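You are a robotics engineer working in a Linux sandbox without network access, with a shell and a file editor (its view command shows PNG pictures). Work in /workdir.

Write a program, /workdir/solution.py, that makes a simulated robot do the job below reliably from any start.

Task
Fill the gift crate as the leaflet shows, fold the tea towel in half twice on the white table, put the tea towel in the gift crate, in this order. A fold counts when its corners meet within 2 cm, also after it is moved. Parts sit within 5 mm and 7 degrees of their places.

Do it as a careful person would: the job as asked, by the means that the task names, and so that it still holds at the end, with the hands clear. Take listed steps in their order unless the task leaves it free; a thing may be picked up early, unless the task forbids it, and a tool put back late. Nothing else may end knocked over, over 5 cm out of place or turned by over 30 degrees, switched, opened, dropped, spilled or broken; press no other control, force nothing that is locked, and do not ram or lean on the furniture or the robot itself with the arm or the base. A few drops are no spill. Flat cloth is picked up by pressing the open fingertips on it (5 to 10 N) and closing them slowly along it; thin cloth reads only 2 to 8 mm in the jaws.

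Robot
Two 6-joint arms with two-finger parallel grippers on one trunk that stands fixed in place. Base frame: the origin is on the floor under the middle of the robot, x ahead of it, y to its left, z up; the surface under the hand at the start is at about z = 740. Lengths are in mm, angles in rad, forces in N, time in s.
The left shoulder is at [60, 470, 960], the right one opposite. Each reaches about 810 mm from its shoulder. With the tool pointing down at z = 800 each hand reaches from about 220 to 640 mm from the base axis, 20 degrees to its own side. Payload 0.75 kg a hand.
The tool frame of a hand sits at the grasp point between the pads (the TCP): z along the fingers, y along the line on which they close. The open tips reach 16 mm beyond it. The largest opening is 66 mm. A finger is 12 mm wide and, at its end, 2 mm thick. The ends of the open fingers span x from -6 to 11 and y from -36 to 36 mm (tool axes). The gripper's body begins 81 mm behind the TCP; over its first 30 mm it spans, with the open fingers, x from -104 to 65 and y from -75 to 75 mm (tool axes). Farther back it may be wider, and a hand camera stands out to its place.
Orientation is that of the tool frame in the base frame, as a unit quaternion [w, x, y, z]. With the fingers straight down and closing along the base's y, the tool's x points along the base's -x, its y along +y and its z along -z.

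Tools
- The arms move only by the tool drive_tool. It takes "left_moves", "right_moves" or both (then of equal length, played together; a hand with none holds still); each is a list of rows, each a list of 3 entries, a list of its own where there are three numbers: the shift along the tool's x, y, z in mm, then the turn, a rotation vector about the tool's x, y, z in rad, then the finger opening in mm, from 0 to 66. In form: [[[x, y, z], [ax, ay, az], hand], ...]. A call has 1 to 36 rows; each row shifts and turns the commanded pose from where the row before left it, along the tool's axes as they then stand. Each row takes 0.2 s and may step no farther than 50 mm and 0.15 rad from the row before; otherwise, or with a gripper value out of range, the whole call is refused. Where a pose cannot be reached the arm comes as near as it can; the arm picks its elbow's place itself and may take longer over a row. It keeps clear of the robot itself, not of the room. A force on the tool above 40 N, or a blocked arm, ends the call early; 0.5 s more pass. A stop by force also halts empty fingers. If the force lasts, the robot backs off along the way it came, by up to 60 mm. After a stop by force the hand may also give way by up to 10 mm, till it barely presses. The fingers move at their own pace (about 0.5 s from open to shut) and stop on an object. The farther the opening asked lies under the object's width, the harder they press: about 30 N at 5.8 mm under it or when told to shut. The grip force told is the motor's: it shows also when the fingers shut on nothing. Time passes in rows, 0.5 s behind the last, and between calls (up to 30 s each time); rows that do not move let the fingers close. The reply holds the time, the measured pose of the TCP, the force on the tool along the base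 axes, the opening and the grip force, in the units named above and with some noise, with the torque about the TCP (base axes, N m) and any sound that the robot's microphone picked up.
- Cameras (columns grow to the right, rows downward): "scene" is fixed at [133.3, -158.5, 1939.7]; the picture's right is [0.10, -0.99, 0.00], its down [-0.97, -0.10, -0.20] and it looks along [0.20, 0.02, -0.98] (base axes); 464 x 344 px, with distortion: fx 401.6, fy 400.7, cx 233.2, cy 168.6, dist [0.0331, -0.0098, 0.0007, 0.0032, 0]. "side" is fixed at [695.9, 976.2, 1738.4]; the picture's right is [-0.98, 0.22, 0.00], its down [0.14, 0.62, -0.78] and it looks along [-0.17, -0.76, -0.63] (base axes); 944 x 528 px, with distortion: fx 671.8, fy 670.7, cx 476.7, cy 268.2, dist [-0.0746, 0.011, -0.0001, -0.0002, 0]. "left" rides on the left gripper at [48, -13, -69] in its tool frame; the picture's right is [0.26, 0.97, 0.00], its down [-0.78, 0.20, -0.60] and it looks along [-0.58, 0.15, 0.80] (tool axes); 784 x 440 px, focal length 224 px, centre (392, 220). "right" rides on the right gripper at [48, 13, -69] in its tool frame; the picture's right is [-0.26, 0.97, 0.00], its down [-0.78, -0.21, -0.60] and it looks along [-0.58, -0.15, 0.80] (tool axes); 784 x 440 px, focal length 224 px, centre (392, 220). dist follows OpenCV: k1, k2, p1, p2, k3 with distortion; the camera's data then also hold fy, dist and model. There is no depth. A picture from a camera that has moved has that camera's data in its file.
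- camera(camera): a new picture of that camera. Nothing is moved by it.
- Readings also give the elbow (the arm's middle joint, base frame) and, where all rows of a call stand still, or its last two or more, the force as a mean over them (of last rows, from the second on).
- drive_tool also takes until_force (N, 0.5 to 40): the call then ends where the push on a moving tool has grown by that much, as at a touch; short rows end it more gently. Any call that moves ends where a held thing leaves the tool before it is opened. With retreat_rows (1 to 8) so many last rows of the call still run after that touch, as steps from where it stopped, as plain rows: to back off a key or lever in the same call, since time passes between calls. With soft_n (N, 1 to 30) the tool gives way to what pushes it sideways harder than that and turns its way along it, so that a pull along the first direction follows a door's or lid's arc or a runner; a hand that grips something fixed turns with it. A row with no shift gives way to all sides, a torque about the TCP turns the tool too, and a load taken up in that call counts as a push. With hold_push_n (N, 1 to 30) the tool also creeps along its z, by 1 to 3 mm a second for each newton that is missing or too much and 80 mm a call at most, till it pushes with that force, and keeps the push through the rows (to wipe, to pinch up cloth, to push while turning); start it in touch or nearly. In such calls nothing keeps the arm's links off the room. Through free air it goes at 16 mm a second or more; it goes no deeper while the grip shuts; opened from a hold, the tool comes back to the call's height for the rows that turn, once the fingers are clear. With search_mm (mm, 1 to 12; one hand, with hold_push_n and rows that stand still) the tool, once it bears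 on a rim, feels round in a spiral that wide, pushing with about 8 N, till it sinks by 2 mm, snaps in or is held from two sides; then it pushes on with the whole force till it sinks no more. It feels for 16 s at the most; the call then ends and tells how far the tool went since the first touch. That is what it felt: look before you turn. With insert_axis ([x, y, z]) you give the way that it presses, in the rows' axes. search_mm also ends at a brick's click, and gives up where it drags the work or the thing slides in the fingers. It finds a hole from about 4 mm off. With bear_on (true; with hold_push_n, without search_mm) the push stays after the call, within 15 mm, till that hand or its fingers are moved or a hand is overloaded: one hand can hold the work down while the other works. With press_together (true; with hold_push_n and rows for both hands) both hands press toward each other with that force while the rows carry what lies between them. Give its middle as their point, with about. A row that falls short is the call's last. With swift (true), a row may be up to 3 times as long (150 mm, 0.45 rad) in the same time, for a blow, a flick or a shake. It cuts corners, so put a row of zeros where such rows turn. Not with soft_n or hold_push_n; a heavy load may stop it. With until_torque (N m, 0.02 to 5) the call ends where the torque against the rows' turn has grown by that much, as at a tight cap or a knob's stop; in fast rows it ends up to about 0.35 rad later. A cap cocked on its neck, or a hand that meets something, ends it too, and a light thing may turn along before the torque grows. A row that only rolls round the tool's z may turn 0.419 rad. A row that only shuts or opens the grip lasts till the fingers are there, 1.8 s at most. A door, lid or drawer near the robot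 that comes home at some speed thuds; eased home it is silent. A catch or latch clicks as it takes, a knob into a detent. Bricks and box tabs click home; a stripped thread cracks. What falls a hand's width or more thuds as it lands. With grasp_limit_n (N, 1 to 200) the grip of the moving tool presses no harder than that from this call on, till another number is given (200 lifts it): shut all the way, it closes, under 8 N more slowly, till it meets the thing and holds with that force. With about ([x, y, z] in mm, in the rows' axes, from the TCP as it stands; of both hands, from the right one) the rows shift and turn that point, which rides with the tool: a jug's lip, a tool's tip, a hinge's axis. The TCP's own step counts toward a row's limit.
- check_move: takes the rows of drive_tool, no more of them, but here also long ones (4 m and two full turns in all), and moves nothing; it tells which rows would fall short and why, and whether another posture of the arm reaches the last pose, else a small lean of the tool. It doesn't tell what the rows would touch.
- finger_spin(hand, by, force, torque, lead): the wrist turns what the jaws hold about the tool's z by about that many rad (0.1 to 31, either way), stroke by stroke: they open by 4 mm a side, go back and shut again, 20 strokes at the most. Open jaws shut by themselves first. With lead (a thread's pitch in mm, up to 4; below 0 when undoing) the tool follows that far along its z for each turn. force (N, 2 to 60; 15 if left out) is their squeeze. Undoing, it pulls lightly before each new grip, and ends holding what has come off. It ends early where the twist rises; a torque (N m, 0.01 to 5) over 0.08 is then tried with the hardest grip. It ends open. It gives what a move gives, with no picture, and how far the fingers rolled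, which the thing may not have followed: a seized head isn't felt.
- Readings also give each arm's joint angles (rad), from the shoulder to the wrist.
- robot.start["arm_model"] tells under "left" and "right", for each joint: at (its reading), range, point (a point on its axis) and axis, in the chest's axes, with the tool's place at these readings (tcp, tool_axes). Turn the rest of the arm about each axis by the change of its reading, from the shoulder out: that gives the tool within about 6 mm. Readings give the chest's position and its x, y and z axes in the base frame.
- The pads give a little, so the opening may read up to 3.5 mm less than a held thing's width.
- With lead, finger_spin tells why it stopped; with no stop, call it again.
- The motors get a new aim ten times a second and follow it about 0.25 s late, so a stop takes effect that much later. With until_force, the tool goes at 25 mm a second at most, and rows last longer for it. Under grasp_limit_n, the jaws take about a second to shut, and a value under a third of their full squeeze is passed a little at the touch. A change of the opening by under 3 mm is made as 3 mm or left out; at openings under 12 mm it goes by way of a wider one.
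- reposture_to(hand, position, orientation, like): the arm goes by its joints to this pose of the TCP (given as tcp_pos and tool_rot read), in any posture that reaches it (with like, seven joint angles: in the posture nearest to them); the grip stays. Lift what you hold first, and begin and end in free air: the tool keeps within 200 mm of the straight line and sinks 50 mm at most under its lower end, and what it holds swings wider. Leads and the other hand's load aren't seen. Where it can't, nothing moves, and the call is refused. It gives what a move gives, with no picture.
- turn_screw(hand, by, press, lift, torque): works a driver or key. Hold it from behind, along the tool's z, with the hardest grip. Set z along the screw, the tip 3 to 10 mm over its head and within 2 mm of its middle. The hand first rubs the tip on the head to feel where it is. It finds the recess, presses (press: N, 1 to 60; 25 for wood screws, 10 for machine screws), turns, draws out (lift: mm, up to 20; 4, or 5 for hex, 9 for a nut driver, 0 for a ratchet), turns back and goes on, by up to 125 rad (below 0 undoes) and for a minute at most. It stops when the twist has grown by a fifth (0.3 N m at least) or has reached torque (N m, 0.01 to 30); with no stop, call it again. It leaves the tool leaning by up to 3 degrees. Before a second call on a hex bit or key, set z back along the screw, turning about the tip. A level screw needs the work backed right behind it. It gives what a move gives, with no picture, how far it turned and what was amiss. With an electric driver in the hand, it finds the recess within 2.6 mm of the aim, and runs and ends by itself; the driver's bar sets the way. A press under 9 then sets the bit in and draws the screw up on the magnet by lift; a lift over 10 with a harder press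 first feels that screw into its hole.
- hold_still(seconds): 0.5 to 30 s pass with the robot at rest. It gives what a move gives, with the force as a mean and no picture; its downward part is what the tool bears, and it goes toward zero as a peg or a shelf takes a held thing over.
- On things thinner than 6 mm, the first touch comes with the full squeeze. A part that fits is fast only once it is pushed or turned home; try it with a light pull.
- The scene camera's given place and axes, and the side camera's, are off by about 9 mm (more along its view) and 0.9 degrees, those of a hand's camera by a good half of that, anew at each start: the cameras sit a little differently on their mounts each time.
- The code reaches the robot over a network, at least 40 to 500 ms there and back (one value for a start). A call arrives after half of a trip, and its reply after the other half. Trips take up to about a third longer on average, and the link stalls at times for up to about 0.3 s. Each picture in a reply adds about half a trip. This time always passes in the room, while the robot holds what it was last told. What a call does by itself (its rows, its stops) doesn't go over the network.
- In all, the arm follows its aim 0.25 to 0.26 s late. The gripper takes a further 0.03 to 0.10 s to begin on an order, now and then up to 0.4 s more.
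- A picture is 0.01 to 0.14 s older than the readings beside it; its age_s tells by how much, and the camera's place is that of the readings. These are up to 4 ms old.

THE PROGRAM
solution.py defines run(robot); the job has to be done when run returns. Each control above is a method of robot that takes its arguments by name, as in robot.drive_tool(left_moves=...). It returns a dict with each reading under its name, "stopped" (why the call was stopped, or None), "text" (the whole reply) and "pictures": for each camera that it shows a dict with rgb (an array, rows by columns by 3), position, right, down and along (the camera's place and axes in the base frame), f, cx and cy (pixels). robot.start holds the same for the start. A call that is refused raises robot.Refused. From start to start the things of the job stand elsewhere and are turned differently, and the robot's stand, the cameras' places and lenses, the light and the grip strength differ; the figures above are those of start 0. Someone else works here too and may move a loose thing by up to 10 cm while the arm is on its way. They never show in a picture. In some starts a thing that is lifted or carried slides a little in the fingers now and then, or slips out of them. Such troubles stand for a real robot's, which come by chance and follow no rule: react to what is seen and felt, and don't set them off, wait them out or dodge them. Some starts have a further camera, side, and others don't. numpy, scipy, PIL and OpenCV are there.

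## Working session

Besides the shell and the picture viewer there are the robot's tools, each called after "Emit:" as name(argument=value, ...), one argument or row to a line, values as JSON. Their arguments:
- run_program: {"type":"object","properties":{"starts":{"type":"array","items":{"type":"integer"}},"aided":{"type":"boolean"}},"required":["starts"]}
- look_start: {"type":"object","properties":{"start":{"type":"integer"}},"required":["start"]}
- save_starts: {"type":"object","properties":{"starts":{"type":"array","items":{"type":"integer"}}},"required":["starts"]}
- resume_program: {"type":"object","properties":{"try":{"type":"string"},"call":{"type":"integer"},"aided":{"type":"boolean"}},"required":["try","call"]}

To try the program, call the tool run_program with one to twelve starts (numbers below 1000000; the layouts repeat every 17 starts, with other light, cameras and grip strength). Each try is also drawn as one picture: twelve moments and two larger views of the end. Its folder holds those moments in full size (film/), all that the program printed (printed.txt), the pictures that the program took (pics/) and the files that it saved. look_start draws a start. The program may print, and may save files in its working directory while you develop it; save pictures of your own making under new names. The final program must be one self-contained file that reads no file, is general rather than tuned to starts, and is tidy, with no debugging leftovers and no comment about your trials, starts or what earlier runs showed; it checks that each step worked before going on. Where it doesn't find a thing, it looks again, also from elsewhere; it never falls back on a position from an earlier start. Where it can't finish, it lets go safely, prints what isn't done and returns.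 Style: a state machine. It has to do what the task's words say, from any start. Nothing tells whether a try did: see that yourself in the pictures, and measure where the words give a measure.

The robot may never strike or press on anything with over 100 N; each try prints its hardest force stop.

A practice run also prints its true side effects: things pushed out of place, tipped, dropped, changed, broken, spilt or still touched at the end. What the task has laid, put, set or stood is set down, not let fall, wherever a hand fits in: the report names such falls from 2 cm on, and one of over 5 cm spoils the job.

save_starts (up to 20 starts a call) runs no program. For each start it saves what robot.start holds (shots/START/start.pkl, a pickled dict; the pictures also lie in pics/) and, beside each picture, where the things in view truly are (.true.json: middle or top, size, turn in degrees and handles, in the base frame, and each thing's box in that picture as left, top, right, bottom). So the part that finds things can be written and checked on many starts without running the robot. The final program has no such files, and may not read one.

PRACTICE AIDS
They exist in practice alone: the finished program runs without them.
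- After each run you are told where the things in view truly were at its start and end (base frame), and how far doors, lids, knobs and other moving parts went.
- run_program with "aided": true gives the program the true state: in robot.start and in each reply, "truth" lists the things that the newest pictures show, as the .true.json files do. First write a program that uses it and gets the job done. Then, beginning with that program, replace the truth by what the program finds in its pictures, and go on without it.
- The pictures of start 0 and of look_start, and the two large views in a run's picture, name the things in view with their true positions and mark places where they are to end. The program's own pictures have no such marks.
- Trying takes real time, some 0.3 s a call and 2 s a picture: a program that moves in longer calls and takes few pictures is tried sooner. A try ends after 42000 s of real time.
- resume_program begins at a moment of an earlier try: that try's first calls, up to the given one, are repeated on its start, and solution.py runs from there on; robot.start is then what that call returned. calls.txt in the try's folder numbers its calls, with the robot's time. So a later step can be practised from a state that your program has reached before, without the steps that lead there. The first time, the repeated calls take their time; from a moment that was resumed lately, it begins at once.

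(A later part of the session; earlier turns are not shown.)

```bash
cd /workdir && sed -n 800,1100p src/i_towel.py; cat src/j_job.py; cat tmp/cz4.py
```

```text
        return self.peel_again()

    def drop_edge(self, frame):
        """Let the right hand lay the edge that it has peeled up back in its place."""
        arm, ahead = self.right, frame[:3, 0]
        low = shifted(arm.goal, -25 * ahead + (TABLE + 31 - apply(arm.goal, NIP)[2]) * UP)
        self.play(Path(arm).line(shifted(low, 5 * ahead + 16 * UP), 8).line(low, 8))
        self.yaws = {}
        path = Path(arm).open(18).wait(2).by(-20 * low[:3, 2] - 6 * frame[:3, 1], 7)
        self.play(path.open(44).by(-13 * ahead).wait(2).by(-70 * low[:3, 2], 25))  # the cloth may stay wedged in a narrow gap

    def withdraw_left(self):
        """Draw the left hand's fingers out sideways, from between the layers or from under them. The upper one opens."""
        arm = self.left
        out, opening = -unit(at_height(arm.goal[:3, 2], 0)), max(arm.opening, 14)
        self.yaws.pop(arm, None)
        path = Path(arm).open(opening).line(shifted(arm.goal, max(opening - arm.width, 4) / 2 * UP), rows=2)
        path.line(reachable(arm, path.end, 38 * out), 6)
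        self.play(path.line(reachable(arm, path.end, 40 * out + 50 * UP), 20))

    def peel_again(self):
        if tips(self.left)[2] < TABLE + 80:
            self.withdraw_left()
            self.bench.move(self.bench.aside(self.left))
        self.corners = squared(*(self.find_corner(self.right, corner, 70) for corner in self.corners))
        return State.PEEL_CORNERS

    def measure_clamp(self, frame):
        """How far the right hand's camera shows the corners to stick out of the left hand's fingers, or None."""
        view, grid = self.bench.peek(self.right, frame[:3, 3] + 20 * UP, 200, lean=0.5), floor_plan((-70, 0), (10, 70), 1.0, 0)
        jaws = self.left.pose @ pose(TIP, SIDEWAYS.T)
        points = grid[self.bench.on_towel(view, apply(jaws, grid))]
        if len(points) > 9: dbg('  clamp', len(points), -np.percentile(points[:, 0], 1), -np.percentile(points[:, 1], 99), 'true', *[tuple((-c).round()) for c in apply(inv(jaws), own() + (3, -2, 0)) if norm(c) < 100])  # DEV
        if len(points) < 60:
            return None
        corner = Corner(apply(frame, (-3, 6, 0)), frame[:3, :3] @ unit((1, -1, 0)))
        doubt, _ = checked_corner(view, corner, end_stripes(self.stripes)[1], 14, 12, (32, 10), (72, 74))
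        dbg('FLAP', doubt)  # DEV
        self.demand(doubt < 0.35, "the upper corner is folded back")
        x, y = np.clip(np.percentile(abs(points[:, :2]), 99, axis=0), (18, 21), (42, 40))
        return vec(30 + 0.8 * (x - 28), -28 - 1.3 * (y - 26), 0)

    def clamp_corners(self):
        """Take the two loose corners by their faces, so that they cannot shift, and then pinch the fold."""
        left, right, frame = self.left, self.right, self.corner_frame(1)
        self.play(Path(left).line(self.wedged(frame, (44, CLAMP[1], 8), OPEN, -0.7), 10).by(4 * UP))
        self.drop_edge(frame)
        note(self, frame, 'DROPPED', cams=[left])  # DEV
        # The upper finger comes down from behind, so that it lays an edge that still stands up forward.
        path = Path(left)
        for roll in (0, 0.6):
            path.line(self.wedged(frame, (44, CLAMP[1], 12), OPEN, roll), 14)
        for opening, x, roll in ((52, 44, 0.6), (40, 44, 0.6), (30, 42, 0.6), (22, 38, 0.48), (17, 34, 0.36), (14, 30, 0.24),
                                 (14, 27, 0.12), (14, CLAMP[0], 0), (0, CLAMP[0], 0)):
            path.open(opening).add(self.wedged(frame, (x, CLAMP[1], 12), opening, roll))
        self.play(path.wait(1))
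        note(self, frame, 'CLAMPED', cams=[left])  # DEV
        if left.width > CLOTH:
            self.demand(TWO_LAYERS[0] < left.width < TWO_LAYERS[1], "the fingers do not hold two flat layers")
        self.clamped = self.measure_clamp(frame) if left.width > CLOTH else None
        if self.clamped is None:
            return self.peel_again()
        self.yaws[left] = 0.0
        self.take_corners([None, self.find_corner(right, self.corners[1], 60)], [None, SPINE_PINCH])
        self.span = (tips(left) - tips(right)) @ frame[:3, 1]
        note(self, frame, 'SPINE', self.span, cams=[None])  # DEV
        return State.SECOND_FOLD

    def far_corners(self):
        view = self.bench.look()
        middle = vec(np.percentile(self.patch(view)[:, 0], 99), (tips(self.left) + tips(self.right))[1] / 2, TABLE)
        return squared(*(self.corner_in(view, corner, 50)[0] for corner in edge(middle, TOWEL_LENGTH / 2, -1)))

    def turn_over(self, facing, bite, *stops, step=12.0):
        """Carry the held edge through stops: how far short of the corners, how high, and how far the left hand has rolled."""
        left, right, frame = self.left, self.right, self.corner_frame(facing)
        paths, y = [Path(left), Path(right)], self.clamped[1] - (facing < 0) * 2
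        for short, height, roll in stops:
            T = self.wedged(frame, ((self.clamped[0] + short) * facing, y, height), 0, roll)
            point = apply(frame, ((bite + short) * facing, y - self.span, height))
            offers = {left: [(left.strain(T), T)], right: self.hold_poses(right, point, self.yaws[right], paths[1].end, 0.3)}
            glide(paths, self.choose(offers, [path.end for path in paths], 4), step)
        self.play(*paths)
        return frame

    def set_edge(self, bite):
        crosswise = self.entry()[1] < TOWEL_LENGTH / 2  # then the upper layers will creep back on the crate's rim
        frame = self.turn_over(-1, bite, (-4 * crosswise, 17, math.pi), step=7)
        self.bench.settle(*self.bench.arms, tries=1)
        note(self, frame, 'set', cams=[None])  # DEV
        return frame

    def second_fold(self):
        """Draw the towel nearer, which shows how much of it the right hand has taken in, and fold it away from the robot."""
        bench, right = self.bench, self.right
        frame = self.turn_over(1, SPINE_PINCH.point[0], (-15, 45, 0.25), (max(-42, 248 - self.corners[0].tip[0]), 112, 0.9))
        note(self, frame, 'RAISED', cams=[self.left])  # DEV
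        self.corners = self.far_corners()
        dbg('F2 dist', [round(norm((c.tip - tips(a))[:2])) for a, c in zip(self.bench.arms, self.corners)])  # DEV
        bite = np.clip(252 - norm((self.corners[1].tip - tips(right))[:2]), 22, 55)
        frame = self.turn_over(-1, bite, (115, 108, 1.7), (52, 62, 2.5), (16, 28, 3.0))
        self.follow_corners()
        note(self, frame, 'HOVER', cams=[None])  # DEV
        frame = self.set_edge(bite)
        if norm(self.follow_corners()) > 4:  # the lower half may slide ahead as the upper one comes down
            with contextlib.suppress(Trouble):
                frame = self.set_edge(bite)
                self.follow_corners()
        note(self, frame, 'SET', self.corners[0].tip - frame[:3, 3], cams=[None])  # DEV
        # The right hand pushes the roll in its fingers over, and pats it flat while the left one still holds the corners.
        ahead, (loose, spine) = frame[:3, 0], self.corners
        self.yaws.pop(right)
        self.play(Path(right).by(-4 * UP).open(30).by(10 * ahead, 7).by(18 * ahead + 14 * UP, 9).by(55 * UP, 20))
        self.pat({right: [spine.tip + along * ahead + 25 * spine.inward for along in range(-60, -10, 12)]})
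        self.withdraw_left()
        note(self, frame, 'LEFT OFF', cams=[self.left])  # DEV
        self.place = self.placed(TOWEL_WIDTH / 2)
        return State.SMOOTH_CORNERS

    def smooth_corners(self):
        """Press down the ridge that the left hand's fingers have left in the layers."""
        bench, arm, frame = self.bench, self.left, self.corner_frame(-1)
        spots = apply(frame, [(x, -38, 3) for x in (-30, -18, -8)])
        bench.move(bench.aside(self.right))
        bench.go(arm, shifted(self.aim({arm: Pinch(spots[1], range(6), 0)})[arm], 55 * UP), 0)
        self.pat({arm: spots})
        T = self.aim({arm: Pinch(apply(frame, (-23, -38, 4)), heading(frame[:3, 1]) + vec(0, math.pi), 30)})[arm]
        bench.go(arm, shifted(T, 55 * UP), 30)
        self.play(*(path.wait(1).by(50 * UP, 12) for path in self.pressing({arm: [(T, 30)] * 2}, 4.0)))
        dbg('IRON', *layers(frame), stack())  # DEV
        return State.CHECK_SECOND

    def check_stack(self, arm, height):
        """Whether the top one of the folded towel's four corners lies flat and leaves little of the others to be seen."""
        corner = Corner(apply(self.place, (-TOWEL_WIDTH / 4, -TOWEL_LENGTH / 4, 0)), self.place[:3, :3] @ unit((1, 1, 0)))
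        view = self.look_down(arm, corner)
        outline = self.corner_in(view, corner, 45, height - 4)[0]._replace(inward=corner.inward)
        doubt, top = checked_corner(view, outline._replace(tip=outline.tip + 10 * corner.inward), self.stripes + STRIPE, height, 18)
        frame = level(top.tip, heading(top.inward) - math.pi / 4)
        points = apply(inv(frame), self.bench.towel_points(view, near(frame, 90), 1.0, TABLE + height - 4))
        beyond = max(-np.percentile(points[abs(points[:, i] - 38) < 22, 1 - i], 0.5) for i in (0, 1))
        dbg('CHECK2', doubt, round(norm(top.tip - outline.tip)), round(beyond, 1), round(outline.blunt), 'true', *layers(frame), stack())  # DEV
        fault = max(doubt / 0.18, norm(top.tip - outline.tip) / 14, beyond / 7.5)
        return self.demand(fault < 1 + 0.05 * self.restarts, "the corners do not meet")

    def check_second(self):
        self.measure_fold((TOWEL_WIDTH / 2, TOWEL_LENGTH / 2))
        self.check_stack(self.left, 12)
        return State.TAKE_FOLDED

    def entry(self):
        """The way into the crate, and the towel's length along it if it is to fit."""
        crate = self.bench.crate
        turn = max(QUARTERS, key=lambda turn: -(crate @ turn)[1, 0])
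        return (crate @ turn)[:3, 0], (TOWEL_LENGTH if abs(turn[0, 0]) > 0.5 else TOWEL_WIDTH) / 2

    def take_folded(self):
        """Take all four layers at the middle of the folded edge that is to go first."""
        bench, arm = self.bench, self.right
        bench.follow_crate()
        place, (way, length) = self.place, self.entry()
        self.leading, skew = (place[:3, 1], 0.3) if length > TOWEL_WIDTH / 2 else (place[:3, 0], 0)
        turn = wrap(heading(way) - heading(self.leading))
        if abs(turn) > 0.5:  # towed round such a bend, the layers would shift
            self.place = level(place[:3, 3], heading(place[:3, 0]) + turn)
            self.shove([place, self.place], [vec(-42, -72, 8), vec(42, 72, 8)])
            return State.CHECK_SECOND
        brink = place[:3, 3] + length / 2 * self.leading
        points = bench.towel_points(bench.peek(arm, brink, 200, lean=0.2), near(pose(brink), 60), 1.0, TABLE + 5) - brink
        beyond = points[abs(points @ np.cross(UP, self.leading)) < 25] @ self.leading
        if len(beyond) < 300 or beyond.max() > 45:
            raise Trouble("it is not where it was")
        brink += np.percentile(beyond, 99) * self.leading
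        dbg('  brink', brink.round(), np.percentile(beyond, 99))  # DEV
        away = rot(skew * UP) @ self.leading
        self.pinch({arm: Pinch(brink - FOURFOLD_BITE * self.leading, [heading(away) + math.pi / 2], 64, away, 3.0)})
        if not self.yaws:
            raise Trouble("the fingers do not catch it")
        return State.STOW

    def stow(self):
        """Tow the towel over the table and the crate's rim, so that its layers stay on each other."""
        bench, arm = self.bench, self.right
        way, length = self.entry()
        over_jars = way @ bench.crate[:3, 1] < -0.5
        middle = apply(bench.crate, COMPARTMENT + 14 * over_jars * EX)
        height, bar = (Crate.RIM + 23 * over_jars + length / 6) * UP, 0.65 * (length - FOURFOLD_BITE)
        skew, lean = self.yaws[arm] - heading(self.leading), math.acos(-arm.goal[2, 2])

        # The towel follows the hand like a trailer, whose axle is to come in line before the crate.
        ends = [at_height(tips(arm), TABLE) - bar * self.leading, middle - 180 * way]
        axle = CubicHermiteSpline([0, 1], ends, norm(ends[1] - ends[0]) * np.array([self.leading, way]))
        for share in (0.15, 0.4, 0.7, 1):
            ahead = unit(axle(share, 1))
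            self.yaws[arm] = heading(ahead) + skew
            self.draw([axle(share) + bar * ahead + min(1, 0.6 + share) * height], step=14, steady=lean)
            bench.look(arm); dbg('TOW', stack())  # DEV
        # Past the rim the hand dives, because layers that slide off the rim from a height fan out.
        end, low = middle + (length / 2 - FOURFOLD_BITE + 6) * way, (Crate.FLOOR + 26) * UP
        self.draw([end - 0.65 * length * way + height], [end - 0.32 * length * way + low], [end - 10 * way + low], step=12, steady=lean)
        bench.look(arm); dbg('IN', *apply(inv(bench.crate), own()).round(), stack())  # DEV
        self.unpinch({arm: Pinch(end + (Crate.FLOOR + 4) * UP, [self.yaws[arm]], 40, way)})
        dbg('STOWED', *apply(inv(bench.crate), own()).round(), stack())  # DEV
        self.place = level(middle, heading(self.place[:3, 0]) + heading(way) - heading(self.leading))
        return State.CHECK_STOWED

    def check_stowed(self):
        """See that the towel lies in its compartment, with its corners still together."""
        bench = self.bench
        bench.park()
        points = apply(inv(bench.crate), bench.towel_points(bench.look(), z=TABLE + 20))
        dbg('stowed', len(points), np.percentile(points, (1, 99), axis=0)[:, :2].round().tolist())  # DEV
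        if len(points) < 300 or np.mean(abs(points[:, :2]).max(1) > Crate.INNER + 10) > 0.03:
            raise Trouble("it does not lie within the crate")
        self.uneven = not self.check_stack(self.right, 18)
        self.stowed = True
        return State.NEXT_PART

    def rescue_towel(self):
        """Put down what the hands still hold, and begin anew."""
        if tips(self.left)[2] < TABLE + 130 and self.left.goal[2, 2] > -0.8:
            self.withdraw_left()
        self.yaws = {arm: yaw for arm, yaw in self.yaws.items() if arm.width > CLOTH}
        for arm in self.bench.arms:
            if arm not in self.yaws:
                self.release(arm)
                self.bench.move(self.bench.aside(arm))
        if self.yaws:
            apart = 140 if len(self.yaws) > 1 else 1
            self.draw(*(self.abreast(x, -30, z, apart)[:len(self.yaws)] for x, z in ((170, 400), (150, 250), (40, 45))))
            self.release(*self.yaws)
        return State.LIFT_TOWEL


# --------------------------------------------------------------------------
# The state machine
# --------------------------------------------------------------------------

class Job:
    def __init__(self, robot):
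        self.bench = Bench(robot)
        self.packer, self.folder = Packer(self.bench), Folder(self.bench)
        self.state = State.SURVEY
        self.mishaps = collections.Counter()
        self.failures = (Trouble, robot.Refused, ValueError, IndexError)  # the last two where a picture shows too little

    def steps(self):
        """For each state, its step and the state that follows a mishap in it."""
        packer, folder = self.packer, self.folder
        return {
            State.SURVEY: (packer.survey, State.SURVEY),
            State.NEXT_PART: (self.next_part, State.RESCUE_PART),
            State.FIND_PART: (packer.find_part, State.RESCUE_PART),
            State.PICK: (packer.pick, State.RESCUE_PART),
            State.CARRY: (packer.carry, State.RESCUE_PART),
            State.HAND_OVER: (packer.hand_over, State.RESCUE_PART),
            State.SET_ASIDE: (packer.set_aside, State.RESCUE_PART),
            State.PLACE: (packer.place, State.RESCUE_PART),
            State.CHECK_PART: (packer.check_part, State.RESCUE_PART),
            State.INSPECT_PART: (packer.inspect_part, State.RESCUE_PART),
            State.RESCUE_PART: (packer.rescue_part, State.RESCUE_PART),
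            State.MAKE_ROOM: (self.make_room, State.MAKE_ROOM),
            State.LIFT_TOWEL: (folder.lift_towel, State.RESCUE_TOWEL),
            State.TAKE_DIAGONAL: (folder.take_diagonal, State.RESCUE_TOWEL),
            State.TAKE_EDGE: (folder.take_edge, State.RESCUE_TOWEL),
            State.SPREAD: (folder.spread, State.RESCUE_TOWEL),
            State.TAKE_END: (folder.take_end, State.RESCUE_TOWEL),
            State.FIRST_FOLD: (folder.first_fold, State.RESCUE_TOWEL),
            State.CHECK_FIRST: (folder.check_first, State.RESCUE_TOWEL),
            State.TURN_TOWEL: (folder.turn_towel, State.RESCUE_TOWEL),
            State.PEEL_CORNERS: (folder.peel_corners, State.RESCUE_TOWEL),
            State.CLAMP_CORNERS: (folder.clamp_corners, State.RESCUE_TOWEL),
            State.SECOND_FOLD: (folder.second_fold, State.RESCUE_TOWEL),
            State.SMOOTH_CORNERS: (folder.smooth_corners, State.RESCUE_TOWEL),
            State.CHECK_SECOND: (folder.check_second, State.RESCUE_TOWEL),
            State.TAKE_FOLDED: (folder.take_folded, State.RESCUE_TOWEL),
            State.STOW: (folder.stow, State.RESCUE_TOWEL),
            State.CHECK_STOWED: (folder.check_stowed, State.RESCUE_TOWEL),
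            State.RESCUE_TOWEL: (folder.rescue_towel, State.RESCUE_TOWEL),
        }

    def next_part(self):
        """Go on with the first part that has not been seen in its place, and after the last one with the towel."""
        bench = self.bench
        part = self.packer.part = next((part for part in bench.parts if not part.checked), None)
        if part is None and self.folder.stowed:
            bench.park()
            dbg('END', [seat_err(p) for p in self.bench.parts], stack())  # DEV
            return State.DONE
        if part is None:
            return State.MAKE_ROOM
        if part.packed:
            return State.INSPECT_PART
        shift = self.folder.choose_site()
        if shift and part.model is not DIVIDER and not self.folder.stowed and self.packer.can_slide(-shift * EY):
            return State.MAKE_ROOM  # the emptier it is, the less can wander in it
        return State.FIND_PART if part.pose is None else State.PICK

    def make_room(self):
        """Slide the crate aside if the towel needs its place."""
        bench = self.bench
        bench.follow_crate()
        shift = self.folder.choose_site()
        if shift:
            self.packer.slide_crate(bench.crate[:3, 3] - shift * EY)
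        return State.LIFT_TOWEL if all(part.checked for part in bench.parts) else State.NEXT_PART

    def give_up(self, reason):
        """Set down what the hands hold, and tell what is left to do."""
        bench = self.bench
        remedies = [functools.partial(self.packer.put_away, part) for part in bench.parts if part.arm is not None]
        for remedy in remedies + [self.folder.rescue_towel] * bool(self.folder.yaws) + [bench.park]:
            with contextlib.suppress(*self.failures):
                remedy()
        undone = [f"the {part.name} is not in its place" for part in bench.parts if not part.packed]
        undone += ["the towel is not folded and in the crate"] * (not self.folder.stowed)
        print(f"Stopped, because {reason}. Not done: {'; '.join(undone) or 'the last check'}.")

    def run(self):
        while self.state is not State.DONE:
            step, fallback = self.steps()[self.state]
            checkpoint(self)  # DEV
            try:
                self.state = step()
            except self.failures as trouble:
                troubled(self, trouble, fallback)  # DEV
                self.mishaps[fallback, self.packer.part] += 1
                if self.mishaps[fallback, self.packer.part] > (9 if self.packer.part else 14):
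                    self.give_up(f"in step {self.state.name} {trouble}")
                    return
                self.state = fallback
        print("The crate is filled, and the folded towel lies in it.")
        if self.folder.uneven:
            print("Not done: the towel's corners were not seen to meet.")


def run(robot):
    Job(robot).run()
exec(open('tmp/cz2.py').read().split("if __name__")[0])
def tm(view,frame,stripes,low,high,reach,turns=np.linspace(-.4,.4,17)):
    "corner position in frame (x along the side edge, y = -inward): masked template match"
    redness=1-np.exp(view.shades[...,1]-view.shades[...,0])
    g=floor_plan(low,high,1.5,0).reshape(-1,3)
    P=apply(frame,g);ok=view.shows(P);val=view.read(redness,P);ok&=np.isfinite(val);g,val=g[ok],val[ok]
    val=(val-val.mean())/val.std();best=[]
    for t in turns:
        q=g@rot(t*UP)
        dx=np.arange(*reach[0],1.);dy=np.arange(*reach[1],1.)
        a=np.clip(np.sin((q[:,0][None]+dx[:,None]-stripes[0])*math.pi/STRIPE)*4,-1,1)
        b=np.clip(np.sin((-q[:,1][None]+dy[:,None]-stripes[1])*math.pi/STRIPE)*4,-1,1)
        a-=a.mean(1,keepdims=True);b-=b.mean(1,keepdims=True)
        S=((a@val)[:,None]+(b@val)[None])/np.sqrt((a*a).sum(1)[:,None]+(b*b).sum(1)[None]+2*a@b.T)/math.sqrt(len(val))
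        i,j=np.unravel_index(S.argmax(),S.shape);best.append((1-S.max(),dx[i],dy[j],t))
    return min(best)
rows=[]
for c in data:
    v,w,jaws=load(c)
    m=np.clip(np.abs(c['m'][1:]),(18,21),(42,40))
    ux,uy=30+.8*(m[0]-28),-28-1.3*(m[1]-26)
    fin=np.mean(c['fin'][1:],0)
    s=end_stripes(c['stripes'])[1]
    F=level(jaws[:3,3],heading(c['frame'][:3,0]))
    r=[tm(v,F,ss,lo,hi,((12,46),(14,50))) for ss,lo,hi in ((s,(-12,-30),(30,4)),(s[::-1],(-12,-30),(30,4)))]
    r2=tm(v,jaws,s[::-1],(-12,-14),(28,20),((12,46),(14,50)))
    c.update(ux=ux,uy=uy,f=fin,r=r,r2=r2)
    print(c['run'],c['n'],'used %3.0f %3.0f'%(ux,uy),'fin',fin.round(),'ideal %3.0f %3.0f'%(ux+0*fin[0],uy-fin[1]),'true',np.mean(c['t'],0).round(),*[np.round(x,2) for x in r],np.round(r2,2))
    v.__dict__.pop('shades',None); v.rgb=v.rgb.astype(np.uint8); w.rgb=w.rgb.astype(np.uint8)
pickle.dump([{k:c[k] for k in c if k not in 'vw'} for c in data],open('tmp/cz4.pkl','wb'))
```

```bash
cd /workdir && cat tmp/cz2.py; cat tmp/cz5.py; cat src/h_fill.py | sed -n 1,330p
```

```text
exec(open('exp/v2.py').read())
data=pickle.load(open('tmp/cz.pkl','rb'))
data=[c for c in data if abs(c['fin'][1][0])<40]
data.sort(key=lambda c:-(c['fin'][1][1]+c['fin'][2][1]))
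def load(c):
    for x in (c['v'],c['w']): x.rgb=x.rgb.astype(np.float32)
    return c['v'],c['w'],c['w'].tool@pose(TIP,SIDEWAYS.T)
if __name__=='__main__' and len(sys.argv)>1:
  out=[]
  which=sys.argv[1]
  for c in data[:14]+data[-16:-6]:
    v,w,jaws=load(c)
    u=v if which=='r' else w
    p=u.project(jaws[:3,3]).round().astype(int);k=3 if which=='r' else 1.3;h=int(130/k*1)
    o=p-(h,h*0.7 if which=='r' else h)
    M=np.float32([[k,0,-o[0]*k],[0,k,-o[1]*k]])
    im=bright(cv2.warpAffine(u.rgb,M,(260,260),flags=cv2.INTER_CUBIC).clip(0,255)).copy()
    hid=cv2.warpAffine(u.hidden.astype(np.uint8),M,(260,260),flags=cv2.INTER_NEAREST)
    cv2.drawContours(im,cv2.findContours(hid,cv2.RETR_LIST,cv2.CHAIN_APPROX_NONE)[0],-1,(0,255,0),1)
    for q in c['own']+(3,-2,0):
        if norm(q-jaws[:3,3])<100: cv2.circle(im,tuple(((u.project(q)-o)*k).round().astype(int).tolist()),3,(0,255,255),1)
    cv2.putText(im,'%s %d m%d f%d'%(c['run'],c['n'],c['m'][2],c['fin'][1][1]),(2,12),0,.42,(255,255,0),1)
    out.append(im[...,::-1])
  cv2.imwrite('tmp/a.png',np.vstack([np.hstack(out[i:i+6]) for i in range(0,len(out),6)]))
import pickle,numpy as np
D=[c for c in pickle.load(open('tmp/cz4.pkl','rb')) if c['r2'][0]<0.15 and c['w' if 0 else 'run'] and abs(c['fin'][1][1]-c['fin'][2][1])<11 and not (c['run']=='063:415')]
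print(len(D))
def reg(y,/,**X):
    A=np.c_[np.array(list(X.values())).T,np.ones(len(y))];b=np.linalg.lstsq(A,y,rcond=None)[0];r=y-A@b
    se=np.sqrt(np.diag(np.linalg.inv(A.T@A)))*r.std()
    print(' '.join('%s %.2f(%.2f)'%(k,v,s) for k,v,s in zip(list(X)+['c'],b,se)),'| sd %.1f from %.1f max %.0f'%(r.std(),y.std(),abs(r).max()));return r
g=lambda f:np.array([f(c) for c in D],float)
fx,fy,fz=g(lambda c:c['f']).T;ux,uy=g(lambda c:c['ux'])-30,g(lambda c:c['uy'])+32;x,y,t=(g(lambda c:c['r2'][1:])-(28,31,-.1)).T
z4=g(lambda c:c['fin'][2][2]);mx=g(lambda c:c['m'][1])-28;my=g(lambda c:c['m'][2])+28
sx,sy=g(lambda c:c['set'][0][:2]).T
print('y');reg(fy,uy=uy);reg(fy,uy=uy,y=y);reg(fy,uy=uy,y=y,x=x);reg(fy,uy=uy,y=y,x=x,t=t);r=reg(fy,uy=uy,y=y,x=x,t=t,sy=sy);reg(fy,uy=uy,y=y,x=x,t=t,sy=sy,mx=mx,ux=ux)
print('y gain 1');reg(fy-uy,y=y);reg(fy-uy,y=y,x=x);reg(fy-uy,y=y,x=x,t=t);reg(fy-uy,y=y,x=x,t=t,mx=mx);reg(fy-uy,y=y,mx=mx)
print('x');reg(fx,ux=ux);reg(fx,ux=ux,x=x);reg(fx,ux=ux,x=x,y=y,t=t);reg(fx,ux=ux,x=x,y=y,t=t,sx=sx);reg(fx,ux=ux,x=x,y=y,t=t,sx=sx,uy=uy);reg(fx,x=x,fy=fy,ux=ux,sx=sx)
print('x gain -1');reg(fx+ux,x=x);reg(fx+ux,x=x,y=y);reg(fx+ux,x=x,y=y,sx=sx)
print('z');reg(z4,fy=fy);reg(z4,fy=fy,x=x,y=y,uy=uy,t=t);reg(z4,x=x,y=y,uy=uy,t=t,ux=ux)
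print(np.c_[fx,fy,z4].mean(0),np.c_[fx,fy,z4].std(0))


# --------------------------------------------------------------------------
# Filling the crate. Each step returns the state that follows it.
# --------------------------------------------------------------------------

State = enum.Enum("State", """
    SURVEY NEXT_PART FIND_PART PICK CARRY HAND_OVER SET_ASIDE PLACE CHECK_PART INSPECT_PART RESCUE_PART
    MAKE_ROOM LIFT_TOWEL TAKE_DIAGONAL TAKE_EDGE SPREAD TAKE_END FIRST_FOLD CHECK_FIRST TURN_TOWEL PEEL_CORNERS
    CLAMP_CORNERS SECOND_FOLD SMOOTH_CORNERS CHECK_SECOND TAKE_FOLDED STOW CHECK_STOWED RESCUE_TOWEL DONE""")
HOPS = [(0, 0), (1, 0), (1, 180), (1, 65), (1, -115), (1, -65), (1, 115), (1.8, 0), (1.8, 180)]  # steps, degrees


class Packer:
    def __init__(self, bench):
        self.bench = bench
        self.left, self.right = bench.arms
        self.part = None

    def survey(self):
        """Find all the things, and calibrate the arms and the scene camera on them."""
        bench = self.bench
        for arm in bench.arms:
            bench.align(arm)
        bench.park()
        above = bench.look()
        finders = {DIVIDER_IN_BLOCK: find_divider, FULL_HOLDER: find_holder}
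        finders.update({jar: functools.partial(find_jar, jar) for jar in JARS.values()})
        for model, find in finders.items():
            fit = find(above, *WORK_AREA)
            bench.mark(model, *((above, fit) if fit else bench.search(find)))
        leaflet = find_leaflet(above, *WORK_AREA)
        if leaflet is not None:
            bench.mark(LEAFLET, above, leaflet)
        self.note_places(above)
        bench.locate_crate()
        bench.move(bench.aside(self.right))
        view, fit = bench.acquire(self.left, DIVIDER_IN_BLOCK, find_divider, 300)
        bench.sighted(view, bench.marks[DIVIDER_IN_BLOCK], fit)
        bench.recognise(view, FULL_HOLDER, 7, 0.03)
        bench.observe(bench.peek(self.left, fit.pose[:3, 3], 260, 0.9, 0.5), DIVIDER_IN_BLOCK)
        for yaw, lean in ((-1.6, 0.3), (-0.9, 0.0)):
            bench.go(self.left, pose((400, 80, 930), downward(yaw, lean)))
            bench.observe(bench.look(self.left), CRATE)
        if leaflet is None:  # the shelf may hide it from above
            with contextlib.suppress(Trouble):
                bench.mark(LEAFLET, *bench.search(find_leaflet))
        self.note_places(above)
        return State.NEXT_PART

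    def note_places(self, above):
        bench = self.bench
        above.T = above.placed(bench.scene.error)
        bench.edges = table_edges(above)
        block, holder = bench.marks[DIVIDER_IN_BLOCK].pose, bench.marks[FULL_HOLDER].pose
        bench.fixtures.update({HOLDER: holder, BLOCK: block})
        if LEAFLET in bench.marks:
            bench.fixtures[LEAFLET] = bench.marks[LEAFLET].pose
        for part in bench.parts:
            if part.model is DIVIDER:
                part.pose = block @ IN_BLOCK
            else:
                part.pose = holder @ IN_HOLDER[part.name] if part.name in IN_HOLDER else bench.marks[part.model].pose
        heap = bench.towel_points(above, cell=7, z=TABLE + 20) - 20 * UP
        bench.heap = [(Solid(np.vstack([heap, (heap + heap.mean(0)) / 2 + 55 * UP])), pose())] if len(heap) else []
        dbg('places', *[err(p, p.pose)[:2] for p in bench.parts], vec(*bench.edges), bench.fixtures.get(LEAFLET, pose())[:2, 3], heap.mean(0))  # DEV

    def find_part(self):
        """Look for a part that is not where it was: in its stand, which may have been moved, or anywhere else."""
        bench, part, tried, found = self.bench, self.part, [], []
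        bench.forget(part)
        for view, lead in ((view, lead) for view, area in bench.views(part.last) for lead in self.leads(part, view, *area)):
            if not any(lead.model is other.model and lead.model.alike(lead.pose, other.pose) for other in tried):
                tried.append(lead)
                found.append(self.confirm(part, view, lead))
                if found[-1][0] < 0.42:
                    break
        doubt, fit = cheapest(found)
        if doubt > 0.6:
            raise Trouble("it is nowhere to be seen")
        if fit.model is DIVIDER_IN_BLOCK:
            bench.fixtures[BLOCK] = standing(fit.pose)
            part.pose = bench.fixtures[BLOCK] @ IN_BLOCK
        elif HOLDER in fit.model.members:
            bench.fixtures[HOLDER] = standing(fit.pose)
            for utensil in bench.parts[bench.parts.index(part):]:
                if utensil is part or utensil.pose is not None and utensil.pose[2, 2] > 0.9:
                    utensil.pose = bench.fixtures[HOLDER] @ IN_HOLDER[utensil.name]
        else:
            part.pose = bench.resting(part.model, fit.pose)
        part.finds.append(part.pose)
        dbg('found', part.name, doubt, err(part, part.pose))  # DEV
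        return State.PICK

    def leads(self, part, view, low, high):
        """The fits within reach of what looks like the part in a view: upright, in a stand or not, and lying."""
        bench, jar = self.bench, part.model in JARS.values()
        view = bench.masked(view, models=[LEAFLET, *JARS.values()] + [CRATE] * (not jar))
        if jar:
            finders = [functools.partial(find_jar, part.model)]
        elif part.model is DIVIDER:
            finders = [find_divider, functools.partial(find_divider, model=DIVIDER)]
        else:
            finders = [functools.partial(find_holder, model=FULL_HOLDER if part.model is SPOON else DIPPER_IN_HOLDER)]
        for find in finders + [functools.partial(find_lying, part.model)]:
            fit = find(view, low, high)
            dbg('  lead', view.arm and view.arm.side, fit.merit, fit.pose[:3, 3].round(), fit.pose[:3, 2]) if fit else 0  # DEV
            if fit is not None and min(norm((fit.pose[:3, 3] - arm.shoulder)[:2]) for arm in bench.arms) < 760:
                yield fit

    def confirm(self, part, view, lead):
        """Follow up a lead with two close looks. Gives the doubt that is left, from 0 to 1, and the fit."""
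        bench, model = self.bench, lead.model
        middle = apply(lead.pose, model.middle)
        arm, rise = bench.nearest(middle), (view.eye - middle) / (view.eye - middle)[2]
        bench.move(bench.aside(bench.other(arm)))
        views = [bench.masked(bench.peek(arm, middle, 230, yaw)) for yaw in (-0.5, 0.5)]
        options = []
        for height in (0, 18, 36) if model is part.model else (0,):  # it may lie on something
            fit = Belief(shifted(lead.pose, height * rise), (7, 7, 4), (0.05, 0.05, 0.08), pose(middle + height * rise))
            for close in views + views[:1]:
                fit = model.refit(close, fit, bench.crate)
            T = fit.pose @ (pose() if model is part.model else IN_HOLDER.get(part.name, IN_BLOCK))
            merits = [part.model.refit(close, Belief(T, 1.5, 0.015), bench.crate).merit for close in views]
            failures = sum(part.model.alike(T, earlier) for earlier in part.finds)
            options.append((1 - np.mean(merits) + 0.08 * failures + height / 400, fit))
            dbg('  confirm', height, vec(*merits), failures, apply(T, part.model.middle), T[:3, 2], err(part, T))  # DEV
        return cheapest(options)

    def get_clear(self, part):
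        """Let go of all but a part that is still properly held, and rise."""
        bench = self.bench
        if part.arm is not None and not part.grip.fits(part.arm.width) and 1.2 < part.arm.width < part.grip.width:
            self.put_away(part)
        if part.arm is not None and not part.grip.fits(part.arm.width):
            part.last, part.arm = part.arm.pose @ part.in_hand, None
        elif part.arm is None and (part.packed or part.pose is not None):
            part.last, part.pose = bench.place_of(part) if part.packed else part.pose, None
        part.packed = part.checked = False
        for arm in sorted(bench.arms, key=lambda arm: arm is part.arm):
            if arm is not part.arm:
                bench.squeeze(arm, max(arm.opening, arm.width + 10))
            if arm.pose[2, 3] < TABLE + 150:
                with contextlib.suppress(Trouble):
                    bench.withdraw(arm, 45 * (UP if arm is part.arm else -arm.goal[:3, 2]))

    def rescue_part(self):
        """After a mishap: see where the crate stands, and go on with the part if it is still held."""
        bench, part = self.bench, self.part
        missed = part.arm is None and part.pose is not None and not part.packed
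        self.get_clear(part)
        bench.follow_crate()
        if part.arm is None:
            at_home = norm(gap(part.last, bench.crate @ part.home)[:2]) < 10 and part.last[2, 2] > 0.9
            return State.INSPECT_PART if at_home and not missed else State.FIND_PART
        bench.check_load(part)
        return State.CARRY

    def ways(self, arm, part, T, placing=False):
        return accesses(arm, part, T, self.bench.obstacles(part), self.bench.heap, placing)

    def placings(self, part):
        return self.ways(self.right, part, self.bench.crate @ part.home, True)

    def best_pick(self, part, T, placings):
        """(cost, arm, grip, turned pose) for the best way to get a part from T into the crate without setting it down."""
        direct = cheapest((pick[0] + placing[0], self.right, *pick[1:]) for pick in self.ways(self.right, part, T)
                          for placing in placings if pick[1] is placing[1])
        if direct[1] is not None or part.model in JARS.values():
            return direct
        cost, pick = handover(part, self.left, self.ways(self.left, part, T), self.right, placings)[:2]
        return direct if pick is None else (cost, self.left, *pick[1:])

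    def sight(self, arm, part, belief, models):
        """What is known of the part's pose after a look with the hand's camera, to which some models are fitted in turn."""
        view, fit = self.bench.look(arm, alone=True), belief
        for model in models:
            fit = model.refit(view, fit)
        dbg('  sight', part.name, fit.count, fit.merit, g6(fit.x), 'err', err(part, fit.pose))  # DEV
        if fit.merit < (0.4 if isinstance(belief, Belief) and part.arm is None else 0.2):
            raise Trouble("it is not where it was")
        return fit

    def close_in(self, arm, part, grip, T, shift, turn):
        """Guide the hand onto a part that is expected at T, and shut it. Gives the part's pose in the hand."""
        bench, holder = self.bench, self.bench.fixtures[HOLDER]
        belief, models = Belief(T, shift, turn, pose(apply(T, part.model.middle))), [part.model]
        if part.name in IN_HOLDER and part.model.alike(T, holder @ IN_HOLDER[part.name]):
            models.insert(0, joined((HOLDER, inv(T) @ holder), (part.model, pose())))  # this shows better how far away it is
        grip.cost += 1  # unless it works, another grip comes first next time
        oblique = side_look(arm, T @ grip.tool, bench.surroundings(arm)) if grip.width < 30 else None
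        if oblique is not None:
            bench.go(arm, oblique, OPEN)
            with contextlib.suppress(Trouble):
                belief = self.sight(arm, part, belief, models)
        bench.go(arm, backed(belief.pose @ grip.tool, 65), OPEN)
        belief = self.sight(arm, part, belief, models)
        bench.move(Path(arm).open(grip.wide).line(backed(belief.pose @ grip.tool, 28), 25))
        bench.settle(arm, tries=1)
        T = self.sight(arm, part, belief, models).pose
        bench.move(Path(arm).line(backed(T @ grip.tool, 24)).line(T @ grip.tool, 12))
        if grip.scrapes:
            bench.move(Path(arm).correct(height=False).by(np.clip(gap(arm.goal, arm.pose)[2], -2, 3) * UP + 0.5 * UP))
        else:
            bench.settle(arm, within=2.0, tries=1)
        bench.squeeze(arm, 0)
        dbg('  closed', arm.width, g6(gap(T @ grip.tool, arm.pose)))  # DEV
        if not grip.fits(arm.width) or arm.width < 0.6 * grip.width:
            raise Trouble("the fingers missed it")
        grip.cost -= 1
        held = inv(arm.pose) @ T
        return shifted(held, -EY * apply(held @ grip.tool, TIP)[1])

    def take(self, part, arm, grip, T):
        bench = self.bench
        dbg('pick', part.name, arm.side, gs(grip))  # DEV
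        bench.make_way(bench.other(arm), T, 450)
        part.in_hand = self.close_in(arm, part, grip, T, vec(7, 7, 2), vec(0.015, 0.015, 0.02))
        part.arm, part.grip, part.pose = arm, grip, None
        bench.forget(part)
        bench.move(Path(arm).by(8 * UP).line(reachable(arm, arm.goal, 48 * UP), 14))
        bench.check_load(part)

    def pick(self):
        part = self.part
        choice = self.best_pick(part, part.pose, self.placings(part))
        if choice[1] is None:
            choice = cheapest((cost, arm, grip, T) for arm in self.bench.arms
                              for cost, grip, T in self.ways(arm, part, part.pose))
        if choice[1] is None:
            raise Trouble("no hand can take it")
        self.take(part, *choice[1:])
        return State.CARRY

    def carry(self):
        """Choose how the part gets from the hand that holds it to its place."""
        part, placings = self.part, self.placings(self.part)
        if part.arm is self.right and any(placing[1] is part.grip for placing in placings):
            return State.PLACE
        if part.arm is self.left and part.model not in JARS.values():
            return State.HAND_OVER
        return State.SET_ASIDE

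    def hand_over(self):
        bench, part, giver, taker = self.bench, self.part, self.left, self.right
        plan = handover(part, giver, [(0, part.grip)], taker, self.placings(part))
        if plan[1] is None:
            return State.SET_ASIDE
        _, _, (_, grip, _), T, turn = plan
        dbg('hand over', gs(grip), plan[0], T[:3, 3], heading(T[:3, 0]), heading(turn[:3, 0]))  # DEV
        bench.make_way(taker, T, 250)
        bench.go(giver, T @ inv(part.in_hand))
        bench.check_load(part)
        held = self.close_in(taker, part, grip, giver.pose @ part.in_hand @ turn, 4.0, 0.025)
        bench.squeeze(giver, part.grip.wide)
        part.arm, part.grip, part.in_hand = taker, grip, held
        bench.move(Path(giver).line(backed(giver.goal, 50), 25))
        return State.PLACE

    def free_places(self, part, wish):
        """Poses in which the held part can be set on the table: standing ones first, and those nearest to a wish."""
        bench = self.bench
        room = bench.free_space(bench.things(part) + bench.heap)
        spots, space = FLOOR[::8, ::8].reshape(-1, 3), room[::8, ::8].ravel()
        cost = np.linalg.norm(spots - wish, axis=1) + 300 * ramp(space, 75, 30) + 1e4 * (space < 26)
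        attitudes = [ROUND[:1]] * (part.model in JARS.values()) + [[turn @ part.model.lying for turn in ROUND[::3]]]
        for attitude in attitudes:
            for spot, turn in itertools.product(spots[np.argsort(cost)[:70]], attitude):
                if at_floor(room, spot + apply(turn, part.model.points)).min() > 5:
                    T = access(part.arm, part, pose(spot) @ turn, part.grip, part.grip.wide, bench.obstacles())[1]
                    if T is not None:
                        yield T

    def put_down(self, part, T):
        bench, arm = self.bench, part.arm
        seat = T @ inv(part.in_hand)
        bench.go(arm, shifted(seat, 40 * UP))
        bench.move(Path(arm).line(shifted(seat, 8 * UP), 15))
        bench.settle(arm, tries=1)
        bench.move(Path(arm).line(shifted(seat, -2.5 * UP), 3))
        self.let_go(part, T, part.grip.wide)

    def let_go(self, part, T, opening):
        bench, arm = self.bench, part.arm
        bench.squeeze(arm, opening)
        part.arm, part.pose = None, T
        away = [reachable(arm, backed(arm.goal, distance), rise * UP) for rise, distance in ((0, 25), (12, 50), (20, 70))]
        path = Path(arm).line(away[0], 12)
        for T, opening in zip(away[1:], (opening, OPEN)):
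            if arm.strain(T) < math.inf:
                path.open(opening).line(T)
        bench.move(path)

    def set_aside(self):
        """Put the part where it can be taken with a better grip, or by the other hand."""
        bench, part, placings = self.bench, self.part, self.placings(self.part)
        for T in self.free_places(part, vec(420, -20, TABLE)):
            if self.best_pick(part, T, placings)[1] is not None:
                dbg('set aside', T[:3, 3])  # DEV
                self.put_down(part, T)
                return State.PICK
        raise Trouble("there is no room to set it down")

    def put_away(self, part):
        """Set a held part on the nearest free place."""
        for T in itertools.islice(self.free_places(part, at_height(part.arm.pose[:3, 3], TABLE)), 1):
            self.put_down(part, T)

    def watch(self, part):
        """Measure the held part against the crate; a thin one from the side as well, which shows best how it leans."""
        bench = self.bench
        bench.check_load(part, *map(bench.look_at_crate, bench.arms[part.model in JARS.values():]))

    def vantage(self, point, tool, nearest):
        """A pose from which the left hand's camera sees a point under the right hand at `tool`.

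        That is best from the hand's side, past all that stands there, and not along a wall of the crate.
        """
        obstacles = self.bench.obstacles() + [(hand(OPEN), shifted(tool, z * UP)) for z in (0, -50)]
        screens = [(solid, inv(T)) for solid, T in self.bench.things() + [(hand(8), shifted(tool, -20 * UP))]]

        def hidden(spot, eye):
            line = spot + np.arange(10, 220, 6)[:, None] * unit(eye - spot)
            return ramp(min(solid.distance(apply(T, line), 6) for solid, T in screens), 6, 0)

        def cost(T):
            eye = (T @ self.left.seat)[:3, 3]
            sight = at_height(point - eye, 0)
            askew = abs(wrap(heading(sight) - heading(self.bench.crate[:3, 0]), math.pi / 2))
            return (20 * ramp(clearance(hand(OPEN), T, obstacles, 40), 40, 20) + self.left.strain(T) / 2 + norm(sight) / 100
```

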